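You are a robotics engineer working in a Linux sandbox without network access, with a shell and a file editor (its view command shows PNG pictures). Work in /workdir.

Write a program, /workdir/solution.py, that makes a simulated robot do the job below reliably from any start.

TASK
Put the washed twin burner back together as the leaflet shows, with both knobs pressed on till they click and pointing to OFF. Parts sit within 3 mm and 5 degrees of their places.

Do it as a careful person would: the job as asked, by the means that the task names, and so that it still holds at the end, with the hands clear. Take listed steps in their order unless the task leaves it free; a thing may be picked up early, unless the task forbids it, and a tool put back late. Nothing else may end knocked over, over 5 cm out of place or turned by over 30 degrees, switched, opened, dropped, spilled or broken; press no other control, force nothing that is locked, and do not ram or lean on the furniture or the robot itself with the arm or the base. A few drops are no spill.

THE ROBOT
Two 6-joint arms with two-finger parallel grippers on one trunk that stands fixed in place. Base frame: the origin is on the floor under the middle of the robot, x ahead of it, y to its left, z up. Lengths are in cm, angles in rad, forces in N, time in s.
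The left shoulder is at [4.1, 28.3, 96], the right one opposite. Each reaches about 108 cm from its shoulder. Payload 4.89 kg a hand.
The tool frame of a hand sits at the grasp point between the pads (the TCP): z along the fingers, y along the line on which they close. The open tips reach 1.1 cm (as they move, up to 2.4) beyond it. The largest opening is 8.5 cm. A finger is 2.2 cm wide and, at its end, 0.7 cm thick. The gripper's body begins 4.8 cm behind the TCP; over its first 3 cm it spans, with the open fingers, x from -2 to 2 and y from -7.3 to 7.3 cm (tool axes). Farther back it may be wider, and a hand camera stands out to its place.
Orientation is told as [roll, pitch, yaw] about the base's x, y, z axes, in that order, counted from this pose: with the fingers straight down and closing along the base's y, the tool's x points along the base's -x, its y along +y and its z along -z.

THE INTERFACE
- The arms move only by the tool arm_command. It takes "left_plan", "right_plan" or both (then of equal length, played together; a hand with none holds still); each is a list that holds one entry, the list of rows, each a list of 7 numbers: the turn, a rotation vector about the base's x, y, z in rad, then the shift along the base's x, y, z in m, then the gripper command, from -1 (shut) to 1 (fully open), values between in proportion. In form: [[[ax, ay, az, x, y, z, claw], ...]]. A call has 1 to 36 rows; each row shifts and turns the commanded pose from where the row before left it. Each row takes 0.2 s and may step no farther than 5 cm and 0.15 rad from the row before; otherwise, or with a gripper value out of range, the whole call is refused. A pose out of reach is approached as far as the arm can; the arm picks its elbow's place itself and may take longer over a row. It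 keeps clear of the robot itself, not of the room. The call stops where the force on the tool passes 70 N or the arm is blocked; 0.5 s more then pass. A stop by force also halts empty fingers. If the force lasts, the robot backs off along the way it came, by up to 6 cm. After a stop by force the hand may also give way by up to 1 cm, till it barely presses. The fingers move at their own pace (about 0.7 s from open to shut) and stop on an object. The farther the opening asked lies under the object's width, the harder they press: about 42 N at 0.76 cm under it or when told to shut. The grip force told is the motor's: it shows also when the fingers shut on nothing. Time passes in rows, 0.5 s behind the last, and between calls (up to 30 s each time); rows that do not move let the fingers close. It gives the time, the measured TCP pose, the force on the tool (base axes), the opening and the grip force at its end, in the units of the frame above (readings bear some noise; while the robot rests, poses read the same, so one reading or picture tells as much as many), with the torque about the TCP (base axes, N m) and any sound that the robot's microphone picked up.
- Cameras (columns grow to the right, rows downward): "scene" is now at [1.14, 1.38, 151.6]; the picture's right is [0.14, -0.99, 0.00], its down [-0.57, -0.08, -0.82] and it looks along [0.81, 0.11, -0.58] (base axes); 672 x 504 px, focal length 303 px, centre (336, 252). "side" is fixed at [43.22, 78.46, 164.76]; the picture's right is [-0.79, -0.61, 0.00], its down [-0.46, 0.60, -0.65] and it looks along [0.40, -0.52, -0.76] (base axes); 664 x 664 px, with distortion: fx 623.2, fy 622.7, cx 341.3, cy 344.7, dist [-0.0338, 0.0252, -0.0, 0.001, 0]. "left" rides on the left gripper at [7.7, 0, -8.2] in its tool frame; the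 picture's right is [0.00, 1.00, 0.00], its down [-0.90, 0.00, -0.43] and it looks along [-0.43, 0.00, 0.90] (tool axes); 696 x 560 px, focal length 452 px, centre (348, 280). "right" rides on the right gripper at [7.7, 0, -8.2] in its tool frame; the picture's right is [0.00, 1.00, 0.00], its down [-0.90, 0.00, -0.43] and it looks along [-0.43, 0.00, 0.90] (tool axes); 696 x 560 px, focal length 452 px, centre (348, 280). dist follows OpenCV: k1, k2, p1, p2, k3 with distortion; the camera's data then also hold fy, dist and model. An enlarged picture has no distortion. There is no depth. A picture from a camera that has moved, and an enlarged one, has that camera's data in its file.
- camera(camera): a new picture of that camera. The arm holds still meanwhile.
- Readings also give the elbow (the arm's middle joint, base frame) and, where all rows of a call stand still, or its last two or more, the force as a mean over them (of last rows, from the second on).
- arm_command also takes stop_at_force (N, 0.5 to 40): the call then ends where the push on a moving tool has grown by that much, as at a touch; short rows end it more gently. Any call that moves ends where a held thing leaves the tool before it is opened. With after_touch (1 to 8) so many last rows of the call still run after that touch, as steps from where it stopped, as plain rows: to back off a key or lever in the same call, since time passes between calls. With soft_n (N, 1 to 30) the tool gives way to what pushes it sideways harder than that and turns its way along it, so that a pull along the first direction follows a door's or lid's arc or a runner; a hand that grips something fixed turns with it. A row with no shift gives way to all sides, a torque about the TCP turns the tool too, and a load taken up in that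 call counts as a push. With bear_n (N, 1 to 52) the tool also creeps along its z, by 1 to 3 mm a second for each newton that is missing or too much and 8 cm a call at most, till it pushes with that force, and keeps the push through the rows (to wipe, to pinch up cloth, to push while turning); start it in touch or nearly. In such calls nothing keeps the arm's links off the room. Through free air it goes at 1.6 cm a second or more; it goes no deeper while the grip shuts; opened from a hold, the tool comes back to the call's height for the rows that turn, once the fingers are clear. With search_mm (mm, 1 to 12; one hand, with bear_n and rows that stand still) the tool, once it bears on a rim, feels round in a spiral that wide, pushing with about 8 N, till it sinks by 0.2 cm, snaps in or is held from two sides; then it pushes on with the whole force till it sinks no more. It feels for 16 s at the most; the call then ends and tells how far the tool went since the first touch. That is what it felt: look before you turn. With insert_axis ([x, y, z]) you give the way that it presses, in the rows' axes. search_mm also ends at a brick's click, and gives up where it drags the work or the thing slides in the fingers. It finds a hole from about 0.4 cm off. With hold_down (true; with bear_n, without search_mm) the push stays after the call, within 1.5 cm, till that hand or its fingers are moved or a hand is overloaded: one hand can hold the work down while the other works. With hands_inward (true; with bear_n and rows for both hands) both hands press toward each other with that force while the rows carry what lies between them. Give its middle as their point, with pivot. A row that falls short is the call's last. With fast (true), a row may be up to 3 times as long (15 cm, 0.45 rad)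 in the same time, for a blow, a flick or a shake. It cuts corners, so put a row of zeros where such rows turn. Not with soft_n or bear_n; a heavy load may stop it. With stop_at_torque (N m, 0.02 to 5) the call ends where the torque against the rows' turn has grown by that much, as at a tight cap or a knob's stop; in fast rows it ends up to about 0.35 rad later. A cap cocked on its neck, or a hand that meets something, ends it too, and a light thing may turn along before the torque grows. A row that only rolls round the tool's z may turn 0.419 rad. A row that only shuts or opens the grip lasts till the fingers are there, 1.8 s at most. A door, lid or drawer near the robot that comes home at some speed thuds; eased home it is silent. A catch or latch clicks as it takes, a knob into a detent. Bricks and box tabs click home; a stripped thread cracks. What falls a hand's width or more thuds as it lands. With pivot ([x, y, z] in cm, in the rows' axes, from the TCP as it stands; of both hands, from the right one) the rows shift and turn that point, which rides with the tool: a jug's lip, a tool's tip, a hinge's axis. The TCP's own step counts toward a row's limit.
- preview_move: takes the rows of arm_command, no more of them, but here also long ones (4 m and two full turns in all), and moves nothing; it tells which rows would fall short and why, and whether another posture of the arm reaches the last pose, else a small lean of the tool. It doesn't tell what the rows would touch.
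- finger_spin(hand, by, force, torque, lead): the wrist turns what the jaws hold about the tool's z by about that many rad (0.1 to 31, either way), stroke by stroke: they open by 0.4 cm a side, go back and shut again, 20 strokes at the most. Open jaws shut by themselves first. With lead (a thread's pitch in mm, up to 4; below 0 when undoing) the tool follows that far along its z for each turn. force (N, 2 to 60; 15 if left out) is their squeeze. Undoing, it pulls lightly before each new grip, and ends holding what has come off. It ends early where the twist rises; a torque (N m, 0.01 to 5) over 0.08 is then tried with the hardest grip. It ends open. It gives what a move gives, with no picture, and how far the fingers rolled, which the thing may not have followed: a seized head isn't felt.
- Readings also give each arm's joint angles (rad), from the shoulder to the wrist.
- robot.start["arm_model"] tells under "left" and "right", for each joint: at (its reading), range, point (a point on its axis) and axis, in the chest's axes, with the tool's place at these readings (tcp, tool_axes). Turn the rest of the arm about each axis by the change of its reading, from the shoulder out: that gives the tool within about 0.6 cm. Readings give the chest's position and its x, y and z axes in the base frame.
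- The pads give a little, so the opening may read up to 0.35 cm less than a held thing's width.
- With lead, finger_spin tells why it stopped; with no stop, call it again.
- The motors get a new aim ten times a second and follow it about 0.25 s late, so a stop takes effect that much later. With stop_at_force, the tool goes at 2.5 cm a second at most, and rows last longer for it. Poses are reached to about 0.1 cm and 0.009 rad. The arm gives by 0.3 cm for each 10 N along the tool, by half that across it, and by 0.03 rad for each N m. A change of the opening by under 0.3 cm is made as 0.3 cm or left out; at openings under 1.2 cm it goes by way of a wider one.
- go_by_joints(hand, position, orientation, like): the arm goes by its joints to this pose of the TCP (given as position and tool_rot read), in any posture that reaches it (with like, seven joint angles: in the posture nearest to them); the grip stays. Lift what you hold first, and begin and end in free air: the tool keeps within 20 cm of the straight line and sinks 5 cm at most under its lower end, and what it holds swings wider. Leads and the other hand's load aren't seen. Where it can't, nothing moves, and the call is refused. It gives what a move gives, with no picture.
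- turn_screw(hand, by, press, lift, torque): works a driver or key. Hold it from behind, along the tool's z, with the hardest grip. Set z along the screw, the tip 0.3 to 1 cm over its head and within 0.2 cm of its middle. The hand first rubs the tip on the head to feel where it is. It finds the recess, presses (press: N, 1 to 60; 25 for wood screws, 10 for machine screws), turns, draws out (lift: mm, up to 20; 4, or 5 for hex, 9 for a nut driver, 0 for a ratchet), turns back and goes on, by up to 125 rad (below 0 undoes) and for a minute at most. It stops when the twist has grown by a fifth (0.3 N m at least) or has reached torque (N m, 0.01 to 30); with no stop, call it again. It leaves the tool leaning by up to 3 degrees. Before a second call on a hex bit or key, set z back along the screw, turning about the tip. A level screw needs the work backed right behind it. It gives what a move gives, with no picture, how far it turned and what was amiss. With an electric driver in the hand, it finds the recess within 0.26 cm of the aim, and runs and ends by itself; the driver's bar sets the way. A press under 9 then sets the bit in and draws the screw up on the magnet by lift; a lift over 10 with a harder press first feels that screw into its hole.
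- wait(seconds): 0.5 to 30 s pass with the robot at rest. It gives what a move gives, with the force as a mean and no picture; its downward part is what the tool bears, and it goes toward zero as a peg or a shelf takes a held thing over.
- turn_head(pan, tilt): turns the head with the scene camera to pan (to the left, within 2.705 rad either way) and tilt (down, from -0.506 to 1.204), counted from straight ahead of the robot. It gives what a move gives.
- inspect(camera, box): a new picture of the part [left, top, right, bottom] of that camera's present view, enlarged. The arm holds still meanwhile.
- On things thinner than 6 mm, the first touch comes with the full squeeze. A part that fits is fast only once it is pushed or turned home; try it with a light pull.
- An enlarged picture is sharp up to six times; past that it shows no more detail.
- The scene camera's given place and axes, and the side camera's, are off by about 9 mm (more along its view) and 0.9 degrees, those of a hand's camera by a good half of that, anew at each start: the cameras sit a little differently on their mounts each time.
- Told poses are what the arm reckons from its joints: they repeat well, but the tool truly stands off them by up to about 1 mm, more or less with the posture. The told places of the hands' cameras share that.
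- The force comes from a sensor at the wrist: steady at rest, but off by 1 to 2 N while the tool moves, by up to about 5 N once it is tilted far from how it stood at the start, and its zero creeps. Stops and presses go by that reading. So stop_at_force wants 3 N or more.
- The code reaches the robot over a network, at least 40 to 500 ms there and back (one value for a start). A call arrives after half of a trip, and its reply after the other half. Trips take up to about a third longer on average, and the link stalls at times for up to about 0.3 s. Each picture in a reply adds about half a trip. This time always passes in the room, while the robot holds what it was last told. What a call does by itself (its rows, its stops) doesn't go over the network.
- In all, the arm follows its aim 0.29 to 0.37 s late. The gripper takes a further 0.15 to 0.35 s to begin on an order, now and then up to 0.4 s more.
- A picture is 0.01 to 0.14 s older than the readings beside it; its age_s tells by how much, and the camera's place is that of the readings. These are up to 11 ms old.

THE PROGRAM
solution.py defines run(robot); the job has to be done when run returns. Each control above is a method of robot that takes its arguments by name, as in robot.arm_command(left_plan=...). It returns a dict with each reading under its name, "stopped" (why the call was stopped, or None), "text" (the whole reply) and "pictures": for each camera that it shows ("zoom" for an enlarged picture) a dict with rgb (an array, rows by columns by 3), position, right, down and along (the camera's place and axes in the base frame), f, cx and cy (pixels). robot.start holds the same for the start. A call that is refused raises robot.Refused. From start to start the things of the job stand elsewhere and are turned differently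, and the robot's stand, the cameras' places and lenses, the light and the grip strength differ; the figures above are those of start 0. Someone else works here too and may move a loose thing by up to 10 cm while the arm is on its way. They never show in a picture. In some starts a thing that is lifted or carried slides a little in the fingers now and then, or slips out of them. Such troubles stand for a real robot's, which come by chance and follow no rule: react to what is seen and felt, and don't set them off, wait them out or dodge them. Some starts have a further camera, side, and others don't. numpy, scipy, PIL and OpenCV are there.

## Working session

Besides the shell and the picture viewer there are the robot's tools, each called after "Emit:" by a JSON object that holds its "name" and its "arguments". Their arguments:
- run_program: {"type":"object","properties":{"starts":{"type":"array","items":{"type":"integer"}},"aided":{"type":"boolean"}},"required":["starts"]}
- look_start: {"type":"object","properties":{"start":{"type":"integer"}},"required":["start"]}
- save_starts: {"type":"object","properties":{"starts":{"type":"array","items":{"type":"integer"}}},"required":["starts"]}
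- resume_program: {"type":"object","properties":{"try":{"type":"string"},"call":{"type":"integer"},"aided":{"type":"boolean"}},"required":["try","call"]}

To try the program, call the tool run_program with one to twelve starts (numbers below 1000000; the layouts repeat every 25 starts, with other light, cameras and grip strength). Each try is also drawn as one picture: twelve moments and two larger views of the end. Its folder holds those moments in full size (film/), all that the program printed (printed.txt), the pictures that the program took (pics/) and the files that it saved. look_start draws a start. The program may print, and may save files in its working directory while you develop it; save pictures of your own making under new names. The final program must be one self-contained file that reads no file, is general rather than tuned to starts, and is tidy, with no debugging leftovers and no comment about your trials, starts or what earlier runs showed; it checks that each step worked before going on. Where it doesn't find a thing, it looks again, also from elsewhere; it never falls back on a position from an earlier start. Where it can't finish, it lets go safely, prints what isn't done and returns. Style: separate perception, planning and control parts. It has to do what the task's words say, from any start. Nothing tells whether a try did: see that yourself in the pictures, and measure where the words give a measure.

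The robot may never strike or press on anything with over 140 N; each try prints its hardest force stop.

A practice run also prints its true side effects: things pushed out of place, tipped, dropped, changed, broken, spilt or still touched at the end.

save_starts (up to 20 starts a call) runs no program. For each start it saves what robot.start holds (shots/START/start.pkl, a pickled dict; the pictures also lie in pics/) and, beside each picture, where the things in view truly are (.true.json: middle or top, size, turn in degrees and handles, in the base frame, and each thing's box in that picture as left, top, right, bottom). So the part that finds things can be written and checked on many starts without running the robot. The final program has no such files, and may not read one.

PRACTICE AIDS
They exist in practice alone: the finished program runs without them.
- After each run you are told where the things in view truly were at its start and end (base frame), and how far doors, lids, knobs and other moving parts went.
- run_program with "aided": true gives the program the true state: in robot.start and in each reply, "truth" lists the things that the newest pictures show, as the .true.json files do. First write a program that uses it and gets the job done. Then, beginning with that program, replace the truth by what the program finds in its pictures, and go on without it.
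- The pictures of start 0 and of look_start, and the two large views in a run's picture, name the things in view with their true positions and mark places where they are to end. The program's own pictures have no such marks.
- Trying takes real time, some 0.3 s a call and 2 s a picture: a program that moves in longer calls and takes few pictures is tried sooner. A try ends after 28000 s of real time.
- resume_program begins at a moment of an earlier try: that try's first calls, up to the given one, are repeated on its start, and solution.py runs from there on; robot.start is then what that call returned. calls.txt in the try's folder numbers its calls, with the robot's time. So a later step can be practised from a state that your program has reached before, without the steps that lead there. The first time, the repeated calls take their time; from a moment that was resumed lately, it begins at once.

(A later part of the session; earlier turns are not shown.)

```bash
cd /workdir; cat dev/src/c_perception.py
```

```text
# ======================================================================================================
# Perception: pictures, model fitting, camera calibration and the search for things
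# ======================================================================================================


class Grid:
    """A level raster over the space in front of the robot."""

    def __init__(self, low, high, pitch):
        self.low, self.pitch = np.array(low, float), pitch
        self.xy = np.stack(np.meshgrid(*(np.arange(a, b, pitch) for a, b in zip(low, high)), indexing="ij"), -1)
        self.shape = self.xy.shape[:2]

    def at_height(self, z):
        return np.dstack([self.xy, np.full(self.shape, z)])

    def cells(self, points):
        index = np.rint((points[..., :2] - self.low) / self.pitch).astype(int)
        return np.clip(index[..., 0], 0, self.shape[0] - 1), np.clip(index[..., 1], 0, self.shape[1] - 1)

    def disc(self, radius, inner=-1.0):
        half = int(math.ceil(radius / self.pitch))
        distance = np.hypot(*np.mgrid[-half:half + 1, -half:half + 1]) * self.pitch
        return ((distance <= radius + self.pitch / 4) & (distance > inner)).astype(np.uint8)

    def peaks(self, values, count, apart):
        """The places of the highest finite values that lie this far apart."""
        values, found = values.copy(), []
        while len(found) < count and np.isfinite(values.max()):
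            found.append(self.xy[np.unravel_index(values.argmax(), self.shape)])
            values[np.linalg.norm(self.xy - found[-1], axis=2) < apart] = -np.inf
        return found


TABLE_GRID = Grid((35, -85), (140, 100), 0.25)
USUAL_TABLE_HEIGHT = 75.0


class World:
    """What is known of the scene."""

    def __init__(self):
        self.table = USUAL_TABLE_HEIGHT
        self.burner = None
        self.parts = []
        self.tabletop = np.zeros(TABLE_GRID.shape, bool)
        self.clutter = np.zeros(TABLE_GRID.shape)

    def things(self):
        return [self.burner] + self.parts


def told_pose(picture):
    u, _, vt = np.linalg.svd(np.stack([picture["right"], picture["down"], picture["along"]], 1))
    return Pose(u @ vt, picture["position"])


class Camera:
    """A hand's camera: its told mount in the tool frame and the correction that calibration finds for it."""

    def __init__(self, picture, tool):
        self.mount = tool.inverse() @ told_pose(picture)
        self.correction = Pose()


class View:
    """One picture of a hand's camera."""

    def __init__(self, picture, camera, gap):
        self.camera, self.told, self.gap = camera, told_pose(picture), gap
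        self.tool = self.told @ camera.mount.inverse()
        self.focal, self.centre = picture["f"], np.array([picture["cx"], picture["cy"]]) - 0.5
        self.image = cv2.GaussianBlur(np.asarray(picture["rgb"], np.float32), (0, 0), 0.7)
        self.free = self._free_pixels()
        gx, gy = (cv2.Sobel(self.image, cv2.CV_32F, *order, scale=0.125) for order in ((1, 0), (0, 1)))
        energy = (gx * gx + gy * gy).sum(2)
        self.noise = max(0.8, math.sqrt(np.median(energy[self.free])))
        directions = np.dstack([(gx * gx - gy * gy).sum(2), 2 * (gx * gy).sum(2)])
        self._edge_fields = {0: directions * (self.free / (energy + (4 * self.noise) ** 2))[..., None]}

    @property
    def pose(self):
        return self.told @ self.camera.correction

    def project(self, points):
        local = self.pose.local(points)
        return local[..., :2] / np.maximum(local[..., 2:], 1.0) * self.focal + self.centre

    def scale_at(self, point):
        """Pixels per cm."""
        return self.focal / max(5.0, self.pose.local(point)[2])

    def _free_pixels(self):
        """Where the picture shows neither the fingers nor its own border."""
        taken = np.ones(self.image.shape[:2], np.uint8)
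        taken[1:-1, 1:-1] = 0
        for side in (-1, 1):
            boxes = [self.project(self.tool.apply(box_surface(*box, 99))) for box in finger_boxes(self.gap, side)]
            for group in (boxes[:2], boxes[2:]):
                cv2.fillConvexPoly(taken, cv2.convexHull(np.rint(np.vstack(group)).astype(np.int32)), 1)
        return cv2.dilate(taken, np.ones((9, 9), np.uint8)) == 0

    def sample(self, layer, pixels):
        """The layer's values at these pixels; beyond the picture, those of its border."""
        index = np.rint(pixels).astype(int)
        return layer[np.clip(index[..., 1], 0, layer.shape[0] - 1), np.clip(index[..., 0], 0, layer.shape[1] - 1)]

    def edge_field(self, blur):
        """Edge directions as doubled-angle vectors of about unit length, spread over this many pixels."""
        level = max(0, round(2 * math.log2(max(blur, 1.0))))
        if level not in self._edge_fields:
            sigma = 2 ** (level / 2)
            self._edge_fields[level] = cv2.GaussianBlur(self._edge_fields[0], (0, 0), sigma) * math.hypot(1, sigma / 1.5)
        return self._edge_fields[level]

    def outline(self, shape, pose, hiders=(), rims_only=False):
        """The shape's edge points that show here (in its own frame), their pixels and their normals."""
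        eye = self.pose.p
        points, tangents = shape.outline(pose.local(eye), rims_only)
        placed = pose.apply(points)
        pixels = self.project(placed)
        shown = self.sample(self.free, pixels)
        for other in hiders:
            if shown.any() and np.linalg.norm(other.pose.p - pose.p) < other.shape.radius + shape.radius + 15:
                shown &= ~other.shape.hides(other.pose.local(placed), other.pose.local(eye), -0.03)
        along = unit(self.project(pose.apply(points + 0.01 * tangents)) - pixels)
        return points[shown], pixels[shown], (along[:, ::-1] * (-1, 1))[shown]

    def edges_across(self, pixels, normals, reach):
        """Along each normal, the offset and the strength (in units of noise) of the likeliest edge."""
        steps = np.arange(-reach - 1.5, reach + 1.51, 0.5)
        lines = pixels[:, None] + steps[:, None] * normals[:, None]
        profile = sum(cv2.remap(self.image, (lines + k * normals[:, None, ::-1] * (-1, 1)).astype(np.float32), None,
                                cv2.INTER_CUBIC) for k in (-1, 0, 1)) / 3
        slope = np.linalg.norm(profile[:, 2:] - profile[:, :-2], axis=2) / self.noise
        before, at, after = slope[:, :-2], slope[:, 1:-1], slope[:, 2:]
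        peak = (at >= after) & (at > before) & self.sample(self.free, lines[:, 2:-2])
        merit = peak * np.sqrt(at) * np.exp(-0.5 * (steps[2:-2] / (0.6 * reach)) ** 2)
        best = (np.arange(len(pixels)), merit.argmax(1))
        a, b, c = before[best], at[best], after[best]
        return steps[2:-2][best[1]] + 0.25 * (a - c) / np.minimum(a - 2 * b + c, -1e-6), b * (merit[best] > 0)


class Match:
    """The edges of a picture that lie near a shape's outline."""

    def __init__(self, view, shape, pose, reach, hiders=(), rims_only=False):
        self.view = view
        self.points, pixels, self.normals = view.outline(shape, pose, hiders, rims_only)
        reach = max(2.0, reach * view.scale_at(pose.p))
        offsets, strength = view.edges_across(pixels, self.normals, reach) if len(pixels) else (np.zeros(0), np.zeros(0))
        self.found = pixels + offsets[:, None] * self.normals
        self.weights = np.clip((strength - 2.0) / 8.0, 0, 1)
        self.softness = max(0.6, reach / 4)
        self.hits = int(((np.abs(offsets) < 1.0 + 0.02 * view.scale_at(pose.p)) & (strength > 2.5)).sum())

    def equations(self, pose):
        """Weighted residuals, and their derivatives by the shape's pose and by the camera's correction."""
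        camera = self.view.pose
        placed = pose.apply(self.points)
        local = camera.local(placed)
        errors = ((self.view.project(placed) - self.found) * self.normals).sum(1)
        slant = (self.normals * local[:, :2]).sum(1) / local[:, 2]
        pull = np.column_stack([self.normals, -slant]) * (self.view.focal / local[:, 2:])
        outer = pull @ camera.R.T
        by_pose = np.hstack([outer, np.cross(placed - pose.p, outer)])
        by_camera = -np.hstack([pull, np.cross(local, pull)])
        root = np.sqrt(self.weights / (1 + (errors / self.softness) ** 2)) / 2.0
        return errors * root, by_pose * root[:, None], by_camera * root[:, None]


@dataclass
class Fit:
    """A fitted pose, the share of the outline that lies on edges, and the number of outline points in view."""
    pose: Pose
    support: float
    seen: int


def leeway(shift, turn, axes=np.eye(3)):
    """The weight of a pose's prior, from the spreads expected along and about these axes."""
    frame = np.kron(np.eye(2), axes)
    return frame @ np.diag(np.concatenate([shift, turn]) ** -2.0) @ frame.T


def upright(height=0.05, yaw=0.2):
    return leeway((1.0, 1.0, height), (0.001, 0.001, yaw))


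def fit(shape, guess, views, prior, hiders=(), reaches=(0.3, 0.15, 0.07), rims_only=False, anchor=None, camera=None):
    """Moves the shape until its outline lies on the pictures' edges; given a camera, corrects that as well."""
    pose, anchor = guess, anchor or guess
    camera_prior = leeway((0.4, 0.4, 0.6), (0.012, 0.012, 0.012)) if camera else np.eye(6)
    for reach in reaches:
        matches = [Match(view, shape, pose, reach, hiders, rims_only) for view in views]
        for _ in range(4):
            errors, by_pose, by_camera = (np.concatenate(c) for c in zip(*(m.equations(pose) for m in matches)))
            slopes = np.hstack([by_pose, by_camera * (camera is not None)])
            weight = np.block([[prior, np.zeros((6, 6))], [np.zeros((6, 6)), camera_prior]])
            drift = np.concatenate([pose.step_from(anchor), (camera.correction if camera else Pose()).step_from(Pose())])
            step = -np.linalg.solve(slopes.T @ slopes + weight, slopes.T @ errors + weight @ drift)
            pose = pose.nudged(step[:6])
            if camera:
                camera.correction = camera.correction @ Pose().nudged(step[6:])
    matches = [Match(view, shape, pose, 0.07, hiders, rims_only) for view in views]
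    seen = sum(len(m.points) for m in matches)
    return Fit(pose, sum(m.hits for m in matches) / max(seen, 1), seen)


def edge_scores(shape, pose, shifts, views, blur, hiders=(), rims_only=False):
    """How well the outline lies on edges of its own direction at each shift of the pose, from 0 to about 1."""
    total, count = np.zeros(len(shifts)), 0
    for view in views:
        points, _, normals = view.outline(shape, pose, hiders, rims_only)
        doubled = np.column_stack([normals[:, 0] ** 2 - normals[:, 1] ** 2, 2 * normals[:, 0] * normals[:, 1]])
        field = view.edge_field(blur * view.scale_at(pose.p))
        total += (view.sample(field, view.project(pose.apply(points) + shifts[:, None])) * doubled).sum((1, 2))
        count += len(points)
    return total / max(count, 20)


def level_shifts(extent, step):
    steps = np.arange(-round(extent / step), round(extent / step) + 1) * step
    shifts = np.array([(x, y, 0.0) for x in steps for y in steps])
    return shifts[np.linalg.norm(shifts, axis=1) <= extent + step / 2]


def locate(shape, guess, views, extent, hiders=(), any_yaw=False, prior=None):
    """Finds a part that stands upright within this distance of the guess."""
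    prior = upright() if prior is None else prior
    shifts = level_shifts(extent, 0.12)
    pose = guess.shifted(shifts[edge_scores(shape, guess, shifts, views, 0.08, hiders, rims_only=True).argmax()])
    if shape.symmetry:
        period = 2 * math.pi / shape.symmetry
        span, near = period / 2 if any_yaw or not shape.keyed else 0.3, level_shifts(0.25, 0.08)
        angles = np.linspace(-span, span, 2 * int(math.ceil(span * shape.radius / 0.12)) + 1)
        scores = np.array([edge_scores(shape, pose.turned(a), near, views, 0.05, hiders) for a in angles])
        turn, shift = np.unravel_index(scores.argmax(), scores.shape)
        pose = pose.turned(angles[turn]).shifted(near[shift])
    return fit(shape, pose, views, prior, hiders, reaches=(0.2, 0.1, 0.07))


def find_burner(views, table):
    """Looks for two wells the right distance apart and fits the burner to the best such pair."""
    grid, spacing = Grid((55, -50), (125, 65), 0.6), math.dist(*WELLS.values())
    candidates = []
    for top in table + BURNER_HEIGHT + np.array([-3.0, 0.0, 3.0]):
        rim = circle_points(WELL_RADIUS, top, 36)
        scores = np.zeros(grid.shape)
        for view in views:
            pixels = view.project(grid.at_height(0.0)[:, :, None] + rim)
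            along = unit(np.roll(pixels, 1, 2) - np.roll(pixels, -1, 2))
            field = view.sample(view.edge_field(3.0), pixels)
            scores += (field[..., 0] * (along[..., 1] ** 2 - along[..., 0] ** 2) - 2 * field[..., 1] * along.prod(-1)).mean(2)
        for a, b in itertools.permutations(grid.peaks(scores, 8, 4.0), 2):
            if abs(math.dist(a, b) - spacing) < 2.5:
                pose = Pose.level(*(a + b) / 2, top, math.atan2(b[1] - a[1], b[0] - a[0]))
                pose = pose.shifted(pose.R @ (0.0, -WELLS["large"][1], 0.0))
                candidates.append((edge_scores(BURNER, pose, np.zeros((1, 3)), views, 0.5)[0], pose))
    fits = [fit(BURNER, pose, views, upright(3.0), reaches=(2.0, 1.2, 0.6, 0.4))
            for _, pose in sorted(candidates, key=lambda c: -c[0])[:4]]
    return max(fits, key=lambda f: f.support, default=None)


def calibrate(camera, views, burner):
    """Corrects the camera's mount until all its views agree on the burner."""
    return fit(BURNER, burner, views, upright(3.0), reaches=(1.5, 1.0, 0.6, 0.3, 0.15, 0.08), camera=camera)


def measure_load(load, view):
    """The held part's pose in the tool frame; it may have slid along the pads or turned between them."""
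    tool = view.tool
    prior = leeway((0.4, 0.15, 0.3), (0.02, 0.08, 0.04), tool.R)
    found = fit(load.shape, tool @ load.pose, [view], prior, reaches=(0.3, 0.2, 0.1, 0.06))
    return Fit(tool.inverse() @ found.pose, found.support, found.seen)
```

```bash
cd /workdir; cat dev/src/d_planning.py
```

```text
# ======================================================================================================
# Planning: reach, clearance, grasps and routes
# ======================================================================================================

SIDES = {"left": 1, "right": -1}
MAX_STRETCH = 80.6
MAX_ROLL = 2.99


def arm_base(hand):
    return np.array([6.0, 42.0 * SIDES[hand], 96.0])


def arm_posture(hand, tool):
    """For a tool pose: the stretch from shoulder to wrist, the wrist's roll and the arm's heading."""
    x, y, z = tool.p - 24.2 * tool.R[:, 2] - arm_base(hand)
    heading = math.atan2(y, x) + SIDES[hand] * math.asin(min(1.0, 13.4 / math.hypot(x, y)))
    forward = np.array([math.cos(heading), math.sin(heading), 0.0])
    pitch = math.atan2(tool.R[:, 2] @ forward, -tool.R[2, 2])
    link = math.cos(pitch) * forward + math.sin(pitch) * UP
    stretch = math.hypot(x * forward[0] + y * forward[1] - 10.0 * math.cos(pitch), z - 10.0 * math.sin(pitch))
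    return stretch, math.atan2(-link @ tool.R[:, 1], -link @ tool.R[:, 0]), heading


def within_reach(hand, tool, slack=0.0):
    """The pose, drawn level toward the shoulder as far as is needed to reach it."""
    for _ in range(5):
        excess = arm_posture(hand, tool)[0] - MAX_STRETCH - slack
        if excess <= 0.01:
            break
        inward = unit((arm_base(hand) - tool.p + 24.2 * tool.R[:, 2]) * (1, 1, 0))
        tool = tool.shifted(1.05 * excess * inward)
    return tool


def strain(hand, tool):
    """How near a pose is to the arm's limits: 0 when easy, infinite when out of reach."""
    stretch, roll, _ = arm_posture(hand, tool)
    if stretch > MAX_STRETCH or abs(roll) > MAX_ROLL:
        return math.inf
    return 0.15 * max(0.0, stretch - 77.0) + 2.5 * max(0.0, abs(roll) - 2.7)


def ahead(tool):
    """The level direction from the fingers toward the hand's camera."""
    return unit(tool.R[:, 0] * (1, 1, 0))


class Terrain:
    """The height of everything on the table, widened by a tight, a safe and a wide margin."""

    def __init__(self, world, without=()):
        heights = world.clutter.astype(np.float32) + np.float32(world.table)
        for thing in world.things():
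            if thing not in without:
                points = thing.pose.apply(thing.shape.skin)
                np.maximum.at(heights, TABLE_GRID.cells(points), points[:, 2].astype(np.float32))
        self.tight, self.safe, self.wide = (cv2.dilate(heights, TABLE_GRID.disc(margin)) for margin in (0.45, 0.8, 1.5))


def clearance(points, heights):
    return (points[:, 2] - heights[TABLE_GRID.cells(points)]).min()


class Hand:
    """Points on the gripper at one opening, and on what it holds, in the tool frame."""

    def __init__(self, gap, load=None):
        boxes = [finger_boxes(gap, side) for side in (-1, 1)]
        self.fingers = np.vstack([box_surface(*box, 0.8) for finger in boxes for box in finger[:2]])
        self.body = np.vstack([box_surface(*box, 1.2) for box in boxes[0][2:] + boxes[1][2:] + body_boxes(gap)])
        self.everything = np.vstack([self.fingers, self.body] + ([load.pose.apply(load.shape.hull)] if load else []))

    def crowding(self, terrain, tool):
        """How near the gripper comes to its surroundings: infinite where it would touch them."""
        fingers, body = tool.apply(self.fingers), tool.apply(self.body)
        if clearance(body, terrain.safe) < 0.4 or clearance(fingers, terrain.tight) < -0.12:
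            return math.inf
        return 0.6 * np.clip(1.5 - clearance(body, terrain.wide), 0, 2.5) + 0.5 * (clearance(fingers, terrain.wide) < -0.12)


@functools.lru_cache(maxsize=None)
def empty_hand(gap):
    return Hand(gap)


@dataclass
class Grasp:
    """The tool's pose in the part's frame, the width between the pads and the opening to come and go with."""
    tool: Pose
    width: float
    opening: float
    cost: float

    def crowding(self, terrain, tool):
        return max(empty_hand(gap).crowding(terrain, tool) for gap in (self.opening, self.width))


def pinch(spot, azimuth, tilt, width, spare, cost):
    """The grasp whose pads cover the upright line through the spot, their lowest corner at the spot's height."""
    axes = tool_axes(azimuth, tilt)
    low_side = 1 if tilt < 0 else -1
    corner = np.array(spot) + low_side * max(0.3, FINGER_HALF_WIDTH - 1.4 * abs(tilt)) * ahead(Pose(axes))
    tcp = corner - axes @ (low_side * FINGER_HALF_WIDTH, 0.0, tip_depth(width))
    return Grasp(Pose(axes, tcp), width, width + spare, cost)


def grasp_table():
    """The ways to hold each part. A tilt of 0.45 lets the hand's camera look straight down."""
    tilts = {tilt: abs(tilt - 0.45) + 5.0 * (tilt - 0.45) ** 2 for tilt in (0, 0.15, 0.3, 0.38, 0.45, 0.52, 0.6, 0.68, 0.76)}
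    table = {
        PAN: [pinch((0, side * 7.3, 1.45), 0.0, tilt, 0.2, 1.5, 5.0 * tilt) for side in (-1, 1) for tilt in (0, 0.12, 0.24)],
        STAND: [pinch((5.7, 0, 3.2), azimuth, side * tilt, 0.6, 2.0, cost + extra)
                for azimuth, side, extra in ((0.0, 1, 0.0), (math.pi, -1, 1.2)) for tilt, cost in tilts.items()],
        KNOB: [pinch((0, 0, 0.18), base + offset, tilt, 3.6, 1.6, cost + 0.1 * abs(offset))
               for base in (0.0, math.pi) for offset in np.linspace(-1.0, 1.0, 15) for tilt, cost in tilts.items()],
    }
    for size, radius in RADII.items():
        clear_of_eye = [base + offset for base in (0.0, math.pi) for offset in np.linspace(-0.7, 0.7, 9)]
        for shape, height, azimuths in ((HEADS[size], 0.7, clear_of_eye), (RINGS[size], 0.18, [0]), (CAPS[size], 0.6, [0])):
            table[shape] = [pinch((0, 0, height), azimuth, tilt, 2 * radius, 1.6, cost)
                            for azimuth in azimuths for tilt, cost in tilts.items()]
    return table


GRASPS = grasp_table()
LIFT = 6.0
STAND_OFF = 7.0


@dataclass
class Transfer:
    """One pick and place: the turns are those of the part's symmetry at which the grasp is taken."""
    hand: str
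    grasp: Grasp
    pick: Pose
    place: Pose
    cost: float


def best_stance(hand, grasp, shape, pose, terrain):
    """The cheapest tool pose that holds the part, at this pose, in this grasp: (cost, tool)."""
    best = (math.inf, None)
    for angle in shape.turns():
        tool = pose.turned(angle) @ grasp.tool
        cost = max(strain(hand, tool), strain(hand, tool.raised(LIFT)))
        if cost < best[0]:
            cost += 0.05 * abs(arm_posture(hand, tool)[1])
            cost += 0.1 * max(0.0, arm_posture(hand, tool.raised(LIFT).shifted(-STAND_OFF * ahead(tool)))[0] - MAX_STRETCH)
            cost += grasp.crowding(terrain, tool)
            if cost < best[0]:
                best = (cost, tool)
    return best


def stances(shape, pose, terrain, keys=None):
    """For each hand and grasp that can hold the part at this pose: (cost, tool)."""
    keys = itertools.product(SIDES, range(len(GRASPS[shape]))) if keys is None else keys
    found = {(hand, i): best_stance(hand, GRASPS[shape][i], shape, pose, terrain) for hand, i in keys}
    return {key: stance for key, stance in found.items() if stance[1]}


def cheapest_transfer(shape, picks, places):
    options = [Transfer(hand, GRASPS[shape][i], picks[hand, i][1], places[hand, i][1],
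                        GRASPS[shape][i].cost + picks[hand, i][0] + places[hand, i][0])
               for hand, i in picks if (hand, i) in places]
    return min(options, key=lambda option: option.cost, default=None)


def free_spots(world, part, terrain, count=8):
    """Places on the bare table, near the burner and well apart, with room round them for the part."""
    bare = world.tabletop & (terrain.tight < world.table + 0.2)
    room = cv2.distanceTransform(bare.astype(np.uint8), cv2.DIST_L2, 5) * TABLE_GRID.pitch - part.shape.radius
    handy = world.burner.pose.p[:2] * (0.75, 0.5)
    merit = np.where(room > 0.8, np.minimum(room, 4.0) - 0.08 * np.linalg.norm(TABLE_GRID.xy - handy, axis=2), -np.inf)
    return TABLE_GRID.peaks(merit, count, 7.0)


def plan_transfer(world, part, goal):
    """The transfer to the goal, or else to a spot on the table from which one leads there.

    Returns the transfer, where it puts the part, and the cost of the whole way; None if there is no way.
    """
    shape, terrain = part.shape, Terrain(world, [part])
    picks, places = stances(shape, part.pose, terrain), stances(shape, goal, terrain)
    direct = cheapest_transfer(shape, picks, places)
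    if direct:
        return direct, goal, direct.cost
    options = []
    keys = {key for found in (picks, places)
            for key in sorted(found, key=lambda k: found[k][0] + GRASPS[shape][k[1]].cost)[:40]}
    yaws = np.arange(0, 2 * math.pi / shape.symmetry, math.pi / 6) if shape.keyed else [0.0]
    for (x, y), yaw in itertools.product(free_spots(world, part, terrain), yaws):
        spot = Pose.level(x, y, world.table, yaw)
        between = stances(shape, spot, terrain, keys)
        first, second = cheapest_transfer(shape, picks, between), cheapest_transfer(shape, between, places)
        if first and second:
            options.append((first, spot, 5.0 + first.cost + second.cost))
    return min(options, key=lambda option: option[2], default=None)


def interpolate(hand, start, end, step=2.0, turn=0.1):
    """Poses from start (left out) to end, turning the way that keeps the wrist in its range."""
    ends = []
    for tool in (start, end):
        twist, swing = twist_and_swing(tool.R @ FINGERS_DOWN)
        _, roll, heading = arm_posture(hand, tool)
        ends.append(np.array([*tool.p, heading + roll + wrap(twist - heading - roll), *swing]))
    change = ends[1] - ends[0]
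    count = max(1, math.ceil(max(np.linalg.norm(change[:3]) / step, np.linalg.norm(change[3:]) / turn)))
    samples = [ends[0] + change * (i + 1) / count for i in range(count)]
    return [Pose(about_z(s[3]) @ rotation(s[4:]) @ FINGERS_DOWN, s[:3]) for s in samples]


def plan_route(hand, start, end, gripper, terrain, margin=1.2):
    """The corners of a way that goes up, across and down, as low as clears everything; None if there is none."""
    inward = np.array([min(start.p[0], end.p[0]), 0.0, 0.0])
    detours = [[]] + [[Pose(tool.R, tool.p * (0, 1, 1) + inward - (back, 0, 0))] for tool in (start, end) for back in (0, 10)]
    best = (math.inf, None)
    for detour in detours:
        height = max(start.p[2], end.p[2])
        for _ in range(4):
            corners = [within_reach(hand, tool.raised(height - tool.p[2])) for tool in [start] + detour + [end]]
            across = corners[:1] + [within_reach(hand, tool) for a, b in zip(corners, corners[1:])
                                    for tool in interpolate(hand, a, b)]
            lack = margin - min(clearance(tool.apply(gripper.everything), terrain.wide) for tool in across)
            if lack < 0.05:
                if height + 4.0 * len(detour) < best[0]:
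                    best = (height + 4.0 * len(detour), corners + [end])
                break
            height += lack
        if best[0] < max(start.p[2], end.p[2]) + 4.0:
            break
    return best[1]


def seated_tool(goal, load, planned):
    """The tool pose, as near the planned one as the part's symmetry allows, that puts the held part at the goal."""
    turn = (goal.inverse() @ planned @ load.pose).yaw
    if load.shape.keyed:
        turn -= wrap(turn, 2 * math.pi / load.shape.symmetry)
    return goal.turned(turn) @ load.pose.inverse()


def viewpoint(hand, target, distance, roll, tilt):
    """A tool pose from which the hand's camera sees the target, with about this roll of the wrist."""
    offset = target - arm_base(hand)
    azimuth = math.atan2(offset[1], offset[0]) + 0.17 * SIDES[hand] + roll
    for _ in range(3):
        axes = tool_axes(azimuth, tilt)
        tool = within_reach(hand, Pose(axes, target - axes @ (CAMERA_PLACE + distance * CAMERA_AXIS)))
        azimuth += wrap(roll - arm_posture(hand, tool)[1])
    return tool
```

```bash
cd /workdir; cat dev/src/e_control.py; cat dev/harness.py dev/truthlib.py dev/aid.py dev/rec.py
```

```text
# ======================================================================================================
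# Control
# ======================================================================================================


class Mishap(Exception):
    """A step did not go as planned; the scene has to be looked at again."""


class Arm:
    """Motion, grip and camera of one arm."""

    def __init__(self, robot, hand):
        self.robot, self.hand, self.reading = robot, hand, robot.start
        self.claw, self.load, self.parked = 1.0, None, False
        self.camera = Camera(robot.start["pictures"][hand], self.tool)
        self.aim = self.tool

    @property
    def tool(self):
        axes = Rotation.from_euler("xyz", self.reading[f"{self.hand}_tool_rot"]).as_matrix() @ FINGERS_DOWN
        return Pose(axes, self.reading[f"{self.hand}_position"])

    @property
    def gap(self):
        return self.reading[f"{self.hand}_finger_gap"]

    def follow(self, poses, **guard):
        """Goes through the poses, one a row. Returns why the arm stopped early, or None."""
        self.parked = False
        steps = [b.step_from(a) for a, b in zip([self.aim] + poses, poses)]
        rows = [[*map(float, step[3:]), *map(float, step[:3] / 100), self.claw] for step in steps]
        for first in range(0, len(rows), 36):
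            self.reading = self.robot.arm_command(**{f"{self.hand}_plan": [rows[first:first + 36]]}, **guard)
            if self.reading["stopped"]:
                self.aim = self.tool
                return self.reading["stopped"]
        self.aim = poses[-1]
        return None

    def go(self, *corners):
        """Goes straight from corner to corner through free air, pausing at each."""
        poses, step = [self.aim], 2.5 if self.load else 4.0
        for corner in corners:
            if np.abs(corner.step_from(poses[-1]) * (1, 1, 1, 10, 10, 10)).max() > 0.01 or corner is corners[-1]:
                leg = interpolate(self.hand, poses[-1], corner, step, 0.13)
                poses += [within_reach(self.hand, tool, slack=0.6) for tool in leg[:-1]] + [corner, corner]
        stopped = self.follow(poses[1:])
        if stopped or np.linalg.norm(self.tool.p - corners[-1].p) > 0.6:
            raise Mishap(f"the {self.hand} arm did not get through ({stopped})")

    def settle(self, tool):
        """Goes to the pose and takes out what is left of the error."""
        self.go(tool)
        if np.linalg.norm(self.tool.p - tool.p) > 0.06:
            self.go(tool)

    def feel_down(self, depth, force=5.0):
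        """Sinks by this depth, slowly at the end, unless it meets something. Returns the depth left over."""
        start, floor = self.aim, self.tool.p[2] - depth
        brisk = max(0.0, depth - 2.6)
        depths = list(np.linspace(0, brisk, int(math.ceil(brisk / 0.5)) + 1)[1:])
        depths += list(np.linspace(brisk, depth, int(math.ceil((depth - brisk) / 0.2)) + 1)[1:])
        self.follow([start.raised(-d) for d in depths], stop_at_force=force)
        return self.tool.p[2] - floor

    def set_gap(self, gap):
        self.claw = float(np.clip(2 * gap / FULL_GAP - 1, -1.0, 1.0))
        self.follow([self.aim] * 4)

    def look(self):
        return View(self.robot.camera(camera=self.hand)["pictures"][self.hand], self.camera, self.gap)

    def park(self):
        if not self.parked:
            rest = Pose(FINGERS_DOWN, (52.0, 50.0 * SIDES[self.hand], 110.0))
            self.go(within_reach(self.hand, self.tool.raised(max(0.0, 103.0 - self.tool.p[2]))), rest)
            self.parked = True


class Assembly:
    """The job: survey the table, then bring the parts to their seats in the leaflet's order."""

    def __init__(self, robot):
        self.robot = robot
        self.arms = {hand: Arm(robot, hand) for hand in SIDES}
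        self.world = World()
        self.steps = leaflet_steps()
        self.burner_seen_by = {}

    def use(self, hand):
        """The arm, with the other one out of its way."""
        for other in self.arms.values():
            if other.hand != hand:
                other.park()
        return self.arms[hand]

    def look_from(self, arm, target, distance, roll, tilt):
        arm.go(viewpoint(arm.hand, np.array(target, float), distance, roll, tilt))
        return arm.look()

    def survey(self):
        world, views = self.world, []
        for hand, side in SIDES.items():
            arm = self.use(hand)
            own = [self.look_from(arm, (85.0, 8.0 + 8.0 * side, world.table), 50.0, 0.0, 0.1)]
            if world.burner is None:
                world.burner = Thing(BURNER, find_burner(own, world.table).pose)
                world.table = world.burner.pose.p[2] - BURNER_HEIGHT
            centre = world.burner.pose.p
            for shift, distance, roll, tilt in (((-8, 4, 0), 36, -1.4, 0.3), ((0, 0, 0), 38, -2.7, 0.5), ((-3, 8, 0), 21, -2.5, 0.6),
                                                ((-8, 4, 0), 30, 1.2, 0.2), ((2, 8, 0), 32, 2.7, 0.45)):
                own.append(self.look_from(arm, centre + np.multiply(shift, (1, side, 1)), distance, roll * side, tilt))
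            found = calibrate(arm.camera, own, world.burner.pose)
            self.burner_seen_by[hand] = found.pose
            for shift, distance, roll, tilt in (((8, 42, -7), 44, 2.6, 0.45), ((-18, 40, -7), 42, 0.0, 0.4)):
                own.append(self.look_from(arm, centre + np.multiply(shift, (1, side, 1)), distance, roll * side, tilt))
            views += own
        world.burner.pose = self.burner_seen_by["left"]
        world.table = np.mean([pose.p[2] for pose in self.burner_seen_by.values()]) - BURNER_HEIGHT
        self.find_parts(views)

    def height_bias(self, hand):
        """How much higher this arm takes things to be than the two arms do on average."""
        return self.burner_seen_by[hand].p[2] - BURNER_HEIGHT - self.world.table

    def others(self, *things):
        return [thing for thing in self.world.things() if thing not in things]

    def travel(self, arm, end, part=None):
        terrain = Terrain(self.world, [part] if arm.load else [])
        gripper = Hand(arm.gap if arm.load else FULL_GAP * (arm.claw + 1) / 2, arm.load)
        end = within_reach(arm.hand, end.raised(max(0.0, 0.8 - clearance(end.apply(gripper.everything), terrain.safe))))
        route = plan_route(arm.hand, arm.tool, end, gripper, terrain)
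        if route is None:
            raise Mishap("there is no clear way")
        arm.go(*route)

    def pick(self, arm, part, transfer):
        grasp, bias = transfer.grasp, self.height_bias(arm.hand)
        arm.claw = 2 * grasp.opening / FULL_GAP - 1
        self.travel(arm, transfer.pick.raised(LIFT))
        found = locate(part.shape, part.pose.raised(bias), [arm.look()], 1.5, self.others(part))
        if found.support < 0.4:
            raise Mishap(f"the {part.shape.name} is not where it was")
        turn = wrap(found.pose.yaw - part.pose.yaw) if part.shape.keyed else 0.0
        tool = Pose(about_z(turn), found.pose.p) @ transfer.pick.shifted(-part.pose.p)
        part.pose = found.pose.raised(-bias)
        arm.go(tool.raised(LIFT - 0.5))
        if arm.feel_down(arm.tool.p[2] - tool.p[2]) > 0.3:
            raise Mishap(f"the fingers met something over the {part.shape.name}")
        found = locate(part.shape, found.pose, [arm.look()], 0.6, self.others(part))
        arm.set_gap(0.0)
        if abs(arm.gap - grasp.width) > 0.45:
            raise Mishap(f"the {part.shape.name} is not between the fingers")
        arm.load = Thing(part.shape, arm.tool.inverse() @ found.pose)

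    def check_load(self, arm, view):
        found = measure_load(arm.load, view)
        if found.support < 0.3:
            raise Mishap(f"the {arm.load.shape.name} is not in the hand as it should be")
        arm.load.pose = found.pose

    def sight_seat(self, arm, part, seat, view):
        """Where the seat is, measured in the same picture as the held part."""
        held, bias = Thing(part.shape, view.tool @ arm.load.pose), self.height_bias(arm.hand)
        guide = seat.guide.part if seat.guide else self.world.burner
        guess = guide.pose.raised(bias) if seat.guide else self.burner_seen_by[arm.hand]
        found = fit(guide.shape, guess, [view], leeway((0.3, 0.3, 0.03), (0.001, 0.001, 0.1 if seat.guide else 0.002)),
                    self.others(part, guide) + [held])
        if found.support < 0.3:
            raise Mishap(f"the {guide.shape.name} is not where it was")
        if not seat.guide:
            return found.pose @ seat.place
        goal = self.burner_seen_by[arm.hand] @ seat.place
        return goal.shifted((found.pose.p - goal.p) * (1, 1, 0))

    def place(self, arm, part, transfer, goal, seat):
        hover = transfer.place.raised(LIFT)
        self.travel(arm, hover.shifted(-STAND_OFF * ahead(hover)) if seat else hover, part)
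        view = arm.look()
        self.check_load(arm, view)
        goal = self.sight_seat(arm, part, seat, view) if seat else goal.raised(self.height_bias(arm.hand))
        tool = seated_tool(goal, arm.load, transfer.place)
        arm.go(within_reach(arm.hand, tool.raised(LIFT)), tool.raised(2.6))
        self.check_load(arm, arm.look())
        tool = seated_tool(goal, arm.load, transfer.place)
        arm.settle(tool.raised(2.6))
        left = arm.feel_down(arm.tool.p[2] - tool.p[2])
        if part.shape is KNOB and seat:
            left = self.press_knob(arm, left)
        if left > 0.35:
            raise Mishap(f"the {part.shape.name} does not go down")
        part.pose = (arm.tool @ arm.load.pose)
        part.pose = Pose.level(*part.pose.p[:2], goal.p[2], part.pose.yaw)
        arm.set_gap(transfer.grasp.opening)
        arm.load = None
        arm.go(arm.tool.raised(1.5), within_reach(arm.hand, arm.tool.raised(LIFT)))
        found = fit(part.shape, part.pose, [arm.look()], leeway((0.5, 0.5, 0.3), (0.05, 0.05, 0.1)), self.others(part))
        part.pose = Pose.level(*found.pose.p[:2], goal.p[2] - self.height_bias(arm.hand), found.pose.yaw)
        return found, goal

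    def press_knob(self, arm, left):
        return arm.feel_down(left + 1.2, force=30.0) - 1.2

    def bring(self, part, seat):
        while seat.part is None:
            goal = self.world.burner.pose @ seat.place
            transfer, place, _ = plan_transfer(self.world, part, goal)
            arm = self.use(transfer.hand)
            self.pick(arm, part, transfer)
            self.place(arm, part, transfer, place, seat if place is goal else None)
            if place is goal:
                seat.part = part

    def pair_off(self, seats):
        """The loose parts for these seats, in the pairing that is easiest to carry out."""
        shapes = [seat.shape for seat in seats]
        loose = [part for part in self.world.parts if part.shape in shapes and all(seat.part is not part for seat in seats)]
        pairings = [p for p in itertools.permutations(loose, len(seats)) if [part.shape for part in p] == shapes]

        def effort(pairing):
            plans = [plan_transfer(self.world, part, self.world.burner.pose @ seat.place) for part, seat in zip(pairing, seats)]
            way = sum(np.linalg.norm(part.pose.p - self.world.burner.pose.apply(seat.place.p)) for part, seat in zip(pairing, seats))
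            return sum(plan[2] if plan else 100.0 for plan in plans) + 0.03 * way
        return pairings[0] if len(pairings) == 1 else min(pairings, key=effort)

    def run(self):
        self.survey()
        for seats in self.steps:
            for part, seat in zip(self.pair_off(seats), seats):
                self.bring(part, seat)
        for arm in self.arms.values():
            arm.park()


def run(robot):
    Assembly(robot).run()
# ---- development harness
import pickle, time, traceback, sys, os
LOG=[]
def log(*a):
    s=' '.join(str(np.round(x,3)) if isinstance(x,(float,np.ndarray,np.floating)) else str(x) for x in a); LOG.append(s)
class Recorder:
    def __init__(s,robot):
        s._r=robot; s.start=robot.start; s.Refused=robot.Refused; s.calls=[]; s.truth={}; s.note(robot.start)
    def note(s,rep):
        s.seen=rep.get('truth',getattr(s,'seen',None))
        for t in rep.get('truth') or []: s.truth[(t['name'],tuple(t['centre']))]=t
    def __getattr__(s,name):
        def call(**kw):
            rep=getattr(s._r,name)(**kw); s.note(rep)
            r=dict(rep); r['pictures']={k:{a:b for a,b in p.items() if a!='rgb'} for k,p in rep.get('pictures',{}).items()}
            s.calls.append((name,kw,r))
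            snd=[l for l in rep.get('text','').split('\n') if 'sound' in l.lower() or 'heard' in l.lower()]
            if name=='arm_command' and (rep['stopped'] or snd or 'stop_at_force' in kw):
                h='left' if 'left_plan' in kw else 'right'
                log(f'   #{len(s.calls)}',h,rep[h+'_position'],'F',rep[h+'_force'],'gap',rep[h+'_finger_gap'],str(rep['stopped'])[:150],snd)
            return rep
        return call
REC=None
def near_truth(shape,p):
    c=[t for t in map(truth_thing,REC.seen or []) if t and t.shape is shape]
    return min(c,key=lambda t:np.linalg.norm(t.pose.p-p),default=None)
def vs_truth(shape,pose):
    t=near_truth(shape,pose.p)
    if t is None: return ''
    return f"err {np.round(pose.p-t.pose.p,2)}"+(f" yaw {math.degrees(wrap(pose.yaw-t.pose.yaw,2*math.pi/shape.symmetry)):.1f}" if shape.keyed else '')+f" tilt {t.tilt}"
def wrap_fn(name,after):
    g=globals(); f=g[name]
    def w(*a,**k):
        r=f(*a,**k); after(r,*a,**k); return r
    g[name]=w
def wrap_m(cls,name,before=None,after=None):
    f=getattr(cls,name)
    def w(*a,**k):
        c=before(*a,**k) if before else None
        r=f(*a,**k)
        if after: after(r,c,*a,**k)
        return r
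    setattr(cls,name,w)
N=lambda:f'#{len(REC.calls)}'
wrap_fn('calibrate',lambda r,cam,*a:log(N(),'calib',cam.correction.step_from(Pose()),'sup',round(r.support,2),vs_truth(BURNER,r.pose)))
wrap_fn('find_burner',lambda r,*a:log(N(),'burner',r and (r.pose.p.round(1),round(r.pose.yaw,3),round(r.support,2))))
wrap_fn('locate',lambda r,s,g,*a,**k:log('  ',N(),'locate',s.name,'d',r.pose.p-g.p,'sup',round(r.support,2),r.seen,vs_truth(s,r.pose)))
wrap_fn('measure_load',lambda r,l,v:log('  ',N(),'load d',r.pose.step_from(l.pose),'sup',round(r.support,2),r.seen,'gap',v.gap,vs_truth(l.shape,v.tool@r.pose)))
wrap_m(Assembly,'pick',before=lambda s,arm,part,tr:log(N(),'PICK',part.shape.name,arm.hand,'tilt',round(math.asin(tr.pick.R[2,0]),2),'D,q',np.round(arm_posture(arm.hand,tr.pick)[:2],2),np.round(arm_posture(arm.hand,tr.place)[:2],2),'cost',round(tr.cost,1)))
wrap_m(Assembly,'sight_seat',after=lambda r,c,s,arm,part,seat,v:log('  ',N(),'seat d',r.p-(s.burner_seen_by[arm.hand]@seat.place).p))
wrap_m(Assembly,'place',after=lambda r,c,s,arm,part,*a:log('  ',N(),'placed',r[0].pose.p-r[1].p,'lean',round(math.degrees(r[0].pose.lean),1),'sup',round(r[0].support,2),vs_truth(part.shape,r[0].pose)))
_run=run
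def run(robot):
    global REC
    REC=Recorder(robot); t0=time.time()
    try: _run(REC)
    except Exception: log(traceback.format_exc()[-900:])
    finally:
        st=dict(robot.start); st['pictures']={k:{a:b for a,b in p.items() if a!='rgb'} for k,p in st['pictures'].items()}
        pickle.dump((st,REC.calls),open('rec.pkl','wb'))
        log('calls',len(REC.calls),'real',round(time.time()-t0),'cpu',round(time.process_time()))
        open('log.txt','w').write('\n'.join(LOG)+'\n'); print('\n'.join(LOG[-4:])[-700:])
def truth_shape(name):
    size=name.split()[0]
    if 'twin' in name: return BURNER
    if 'drip' in name: return PAN
    if 'stand' in name: return STAND
    if 'knob' in name: return KNOB
    if 'head' in name: return HEADS[size]
    if 'ring' in name: return RINGS[size]
    if 'cap' in name: return CAPS[size]
def truth_thing(t):
    s=truth_shape(t['name'])
    if s is None: return None
    x,y,_=t['centre']; z=t['foot_top_z'][0]; yaw=math.radians(t['yaw'])
    if s is BURNER: z+=7
    elif s is STAND: yaw+=math.pi/4
    elif s is KNOB: yaw+=math.pi/2
    elif s in HEADS.values():
        yaw+=math.pi/2; k=0.8 if s is HEADS['large'] else 1.15
        x-=k*math.cos(yaw); y-=k*math.sin(yaw)
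    th=Thing(s,Pose.level(x,y,z,yaw)); th.tilt=t.get('tilt',0); return th
def _find_parts(self,views):
    w=self.world; w.parts=[t for t in map(truth_thing,REC.truth.values()) if t and t.shape is not BURNER]
    for p in w.parts: p.pose=p.pose.raised(w.table-74)
    xy=TABLE_GRID.xy; w.tabletop=(xy[...,0]>60)&(xy[...,0]<110)&(xy[...,1]>-40)&(xy[...,1]<65)
    b=w.burner.pose.p
    w.clutter=np.where((xy[...,0]>114)&(np.abs(xy[...,1]-b[1])<22),np.minimum(28,4+3*(xy[...,0]-114)),0)
    log('parts',len(w.parts))
Assembly.find_parts=_find_parts
def _bring(self, part, seat):
    for attempt in range(5):
        try:
            goal = self.world.burner.pose @ seat.place
            transfer, place, _ = plan_transfer(self.world, part, goal)
            arm = self.use(transfer.hand)
            self.pick(arm, part, transfer)
            self.place(arm, part, transfer, place, seat if place is goal else None)
            if place is goal:
                seat.part = part; return
        except Mishap as m:
            log(N(),'MISHAP',m,'gap',arm.gap)
            v=arm.look()
            log('    truth',[(t['name'],t['centre'],t['yaw'],t['tilt']) for t in REC.seen if truth_shape(t['name']) is part.shape],'tcp',arm.tool.p)
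            if arm.load and abs(arm.gap-transfer.grasp.width)<0.6 and arm.gap>0.15:
                t=near_truth(part.shape,arm.tool.p)
                if t and np.linalg.norm(t.pose.p-(arm.tool@arm.load.pose).p)<3:
                    # still held: put it back where it came from
                    self.travel(arm,transfer.pick.raised(3),part); arm.feel_down(3.2); 
            arm.set_gap(transfer.grasp.opening); arm.load=None
            arm.go(within_reach(arm.hand,arm.tool.raised(8)))
            self.look_from(arm,(arm.tool.p[0],arm.tool.p[1],74),38,2.6*np.sign(arm_posture(arm.hand,arm.tool)[1]),0.45)
            s=self.robot.camera(camera='scene'); seen=list(REC.seen); arm.look(); seen+=REC.seen; REC.seen=seen
            taken=[p for p in self.world.parts if p is not part and p.shape is part.shape]
            c=[t for t in map(truth_thing,seen) if t and t.shape is part.shape and all(np.linalg.norm(t.pose.p-p.pose.p)>1 for p in taken)]
            if not c: log('lost'); raise
            log('    now at',c[0].pose.p,'tilt',c[0].tilt)
            if c[0].tilt>10: raise
            part.pose=c[0].pose
Assembly.bring=_bring
import sys,pickle,glob,json,cv2,numpy as np
sys.path.insert(0,'/workdir/dev')
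from sol import *
exec(open('/workdir/dev/truthlib.py').read())
class Run:
    def __init__(s,d):
        s.d=d=d if d.startswith('/') else '/workdir/runs/'+d
        s.start,s.calls=pickle.load(open(d+'/rec.pkl','rb'))
        files=[f for f in sorted(glob.glob(d+'/pics/*.png'),key=lambda f:int(f.split('/')[-1].split('_')[0])) if not f.split('/')[-1].startswith('000_')]
        s.file={}; k=0; s.gap={}; g={'left':8.5,'right':8.5}
        for i,(n,kw,r) in enumerate(s.calls,1):
            for h in g: g[h]=r.get(h+'_finger_gap',g[h])
            for c in r['pictures']:
                s.file[i]=files[k]; k+=1; s.gap[i]=g.get(c); assert c in s.file[i],(i,c,s.file[i])
        s.cams={}
        for h in g:
            tool=Pose(Rotation.from_euler('xyz',s.start[h+'_tool_rot']).as_matrix()@FINGERS_DOWN,s.start[h+'_position'])
            s.cams[h]=Camera(s.start['pictures'][h],tool)
        import re
        try:
            for h,l in zip(SIDES,[l for l in open(d+'/log.txt') if ' calib ' in l]):
                s.cams[h].correction=Pose().nudged(np.array(re.search(r'calib \[(.*?)\]',l).group(1).split(),float))
        except FileNotFoundError: pass
    def pic(s,i):
        c,p=list(s.calls[i-1][2]['pictures'].items())[0]; p=dict(p); p['rgb']=cv2.imread(s.file[i])[:,:,::-1].copy(); return c,p
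    def view(s,i):
        c,p=s.pic(i); v=View(p,s.cams[c],s.gap[i]); v.hand=c; v.i=i; v.rgb=p['rgb']; return v
    def truth(s,i): return [t for t in map(truth_thing,s.calls[i-1][2].get('truth') or []) if t]
def draw(v,things,hiders=(),scale=1,gamma=0.7,mask=False):
    im=(255*(v.rgb[:,:,::-1]/255.)**gamma).astype(np.uint8)
    if mask: im[~v.free]=im[~v.free]*0.6+(0,0,60)
    im=cv2.resize(im,None,fx=scale,fy=scale,interpolation=cv2.INTER_CUBIC)
    for t in things:
        for u in v.outline(t.shape,t.pose,[h for h in hiders if h is not t])[1]:
            cv2.circle(im,tuple(np.round(((u+.5)*scale-.5)*16).astype(int)),12,(0,0,255),-1,cv2.LINE_AA,4)
    return im
from mont import mont
```

```bash
cd /workdir; cat dev/exp_slip.py; for d in runs/009_start*; do echo "== $d"; grep -h "DROP\|SLID\|missed\|Traceback\|Error" $d/log.txt | cut -c1-250; done
```

```text
def _run(robot):
    import random
    rnd=random.Random(int(robot.start['left_position'][0]*100))
    A=Assembly(robot); w=A.world; w.table=74.
    for a in A.arms.values(): a.park()
    def refresh():
        robot.camera(camera='scene')
        th=[t for t in map(truth_thing,REC.seen) if t]
        w.burner=[t for t in th if t.shape is BURNER][0]; w.parts=[t for t in th if t.shape is not BURNER]
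    refresh()
    xy=TABLE_GRID.xy; b=w.burner.pose.p
    w.clutter=np.where((xy[...,0]>114)&(np.abs(xy[...,1]-b[1])<22),np.minimum(28,4+3*(xy[...,0]-114)),0)
    cands=[p for p in w.parts if p.shape not in (PAN,STAND) and p.pose.p[0]<92]
    rnd.shuffle(cands); cands.sort(key=lambda p:p.pose.p[1]>8)
    for p in cands:
      for rep in range(3):
        if p.tilt>5: break
        want=rnd.choice([0,0.45]); light=rnd.random()<0.5
        T=Terrain(w,[p]); G=GRASPS[p.shape]
        hs=['left' if p.pose.p[1]>8 else 'right']
        st=stances(p.shape,p.pose,T,[(h,i) for h in hs for i in range(len(G)) if abs(math.asin(G[i].tool.R[2,0])-want)<0.01])
        if not st: continue
        (h,i),(c,tool)=min(st.items(),key=lambda kv:kv[1][0]); g=G[i]
        arm=A.use(h); arm.claw=2*g.opening/FULL_GAP-1
        try:
            A.travel(arm,tool.raised(4)); arm.go(tool.raised(.3),tool); arm.set_gap(g.width-0.35 if light else 0)
            if abs(arm.gap-g.width)>0.25:
                arm.set_gap(g.opening); arm.go(tool.raised(14)); arm.look(); t=near_truth(p.shape,p.pose.p); log('missed',p.shape.name,t and t.pose.p-p.pose.p)
                if t: p.pose=t.pose
                continue
            arm.load=Thing(p.shape,tool.inverse()@p.pose); t0=arm.reading['time_s']; F=arm.reading[h+'_gripper_force']
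            side=tool.raised(11).shifted(np.array([-3,12*SIDES[h],0]))
            arm.go(tool.raised(11),side,tool.raised(11),tool.raised(1.0))
            v=arm.look(); t=near_truth(p.shape,p.pose.p); d=(v.tool.inverse()@t.pose).p-arm.load.pose.p
            log(N(),'ok',p.shape.name,want,F,'d',d,'tilt',t.tilt,'SLID' if np.linalg.norm(d)>0.3 or t.tilt>2 else '')
            arm.feel_down(1.0); arm.set_gap(g.opening); arm.load=None; arm.go(tool.raised(4))
            p.pose=Pose.level(*t.pose.p[:2],74,t.pose.yaw)
        except Mishap as m:
            at=arm.tool; t1=arm.reading['time_s']; arm.load=None
            robot.wait(seconds=2); arm.set_gap(8.5); arm.go(tool.raised(22)); arm.look()
            raw=[(t['centre'],t['yaw'],t['tilt']) for t in REC.seen if truth_shape(t['name']) is p.shape]
            t=near_truth(p.shape,p.pose.p)
            log(N(),'DROP',p.shape.name,want,F,str(m)[30:70],'dt',t1-t0,'at',at.p-tool.p,'ahead',ahead(tool)[:2],'from',p.pose.p,raw)
            if t: p.pose=t.pose; p.tilt=t.tilt
            else: p.tilt=99
== runs/009_start10
#32 ok knob 0 11.2 d [ 0.334  0.018 -0.02 ] tilt 0 SLID
#40 ok knob 0.45 10.9 d [0.427 0.001 0.233] tilt 0 SLID
#48 ok knob 0 28.8 d [0.277 0.047 0.111] tilt 0 SLID
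#56 ok small burner cap 0 28.6 d [-0.516  0.115  0.029] tilt 0 SLID
#64 ok small burner cap 0 11.3 d [-0.503  0.058  0.098] tilt 0 SLID
#72 ok small burner cap 0.45 11.2 d [-0.326  0.053 -0.111] tilt 0 SLID
== runs/009_start11
== runs/009_start12
== runs/009_start13
missed small burner cap [ 7.1 -0.7  0. ]
#122 DROP small flame ring 0.45 18.6 gh (stopped in row 9 (left hand): the he dt 2.4 at [-1.354  5.389 11.029] ahead [-0.643  0.766] from [65.8  9.5 74. ] [([66.0, 9.9, 74.6], -85.0, 0)]
== runs/009_start28
== runs/009_start3
#67 DROP small burner cap 0 36.0 ugh (stopped in row 19 (right hand): the dt 4.7 at [0.07  0.09  9.747] ahead [-0.819  0.574] from [ 90.6 -29.7  74. ] [([88.3, -35.4, 74.7], 43.0, 180)]
#81 ok large burner cap 0.45 11.2 d [-0.262 -0.039  0.538] tilt 4 SLID
#92 DROP large burner cap 0 10.8 gh (stopped in row 5 (left hand): the he dt 1.9 at [-0.05  -0.01   9.775] ahead [-0.616 -0.788] from [83.8 43.  74. ] [([83.8, 42.9, 74.8], -100.0, 0)]
#121 ok large burner head 0 36.8 d [-0.149 -0.004  0.659] tilt 1 SLID
#164 DROP small flame ring 0 35.7 gh (stopped in row 8 (left hand): the he dt 2.4 at [-0.82   3.07  11.017] ahead [-0.97   0.242] from [63.8 14.4 74. ] [([63.7, 14.4, 74.6], 178.0, 0)]
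== runs/009_start4
== runs/009_start5
#27 DROP small burner head 0.45 11.8 ugh (stopped in row 5 (right hand): the  dt 1.8 at [-0.203  0.099  9.879] ahead [0.483 0.876] from [71.226 -9.712 74.   ] [([126.5, 39.4, 1.4], 62.0, 0)]
#35 DROP small burner cap 0 28.5 ugh (stopped in row 5 (right hand): the  dt 1.7 at [ 0.05  -0.09   8.837] ahead [-0.574 -0.819] from [ 86.3 -14.1  74. ] [([90.2, -16.1, 74.8], 2.0, 0)]
#153 ok large flame ring 0.45 28.5 d [-0.397 -0.087 -0.119] tilt 0 SLID
#161 ok large flame ring 0.45 28.5 d [-0.435 -0.117 -0.071] tilt 0 SLID
== runs/009_start6
missed small burner cap [-7.4 -2.9  0. ]
== runs/009_start7
#27 DROP knob 0 33.6 ugh (stopped in row 21 (right hand): the dt 4.9 at [-0.03   0.01   3.994] ahead [-0.99  -0.142] from [74.9  3.3 74. ] [([75.4, 20.9, 75.4], 139.0, 0), ([75.4, 3.3, 75.4], -100.0, 0)]
== runs/009_start8
#56 ok small burner head 0 25.0 d [0.125 0.049 0.513] tilt 5 SLID
#67 DROP small burner head 0.45 24.8 ugh (stopped in row 6 (right hand): the  dt 1.7 at [ 0.053  0.056 11.029] ahead [ 0.694 -0.72 ] from [ 70.934 -14.304  74.   ] [([71.1, -9.5, 75.4], -76.0, 180)]
#188 DROP knob 0.45 24.7 gh (stopped in row 14 (left hand): the h dt 3.4 at [-2.143  8.252 10.926] ahead [-0.438 -0.899] from [84.4 44.7 74. ] [([84.4, 56.9, 75.3], -5.0, 131), ([67.0, -22.2, 75.4], -152.0, 0)]
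== runs/009_start9
#19 DROP small burner head 0.45 22.2 ugh (stopped in row 8 (right hand): the  dt 2.2 at [-0.617 -2.559 10.979] ahead [ 0.776 -0.631] from [68.05 -9.42 74.  ] [([66.2, -6.0, 75.4], -57.0, 0)]
#56 ok small burner cap 0.45 22.8 d [-0.092 -0.036  0.481] tilt 4 SLID
#116 DROP small flame ring 0.45 22.3 gh (stopped in row 5 (left hand): the he dt 1.7 at [0.09  0.107 9.999] ahead [0.951 0.309] from [69.8 16.1 74. ] [([69.7, 16.2, 74.6], -103.0, 0)]
#132 DROP knob 0.45 22.9 gh (stopped in row 9 (left hand): the he dt 2.3 at [-1.519  5.953 11.046] ahead [0.496 0.869] from [65.9 22.9 74. ] [([65.1, 23.7, 75.3], -28.0, 131), ([61.1, -4.8, 75.4], 145.0, 0)]
```

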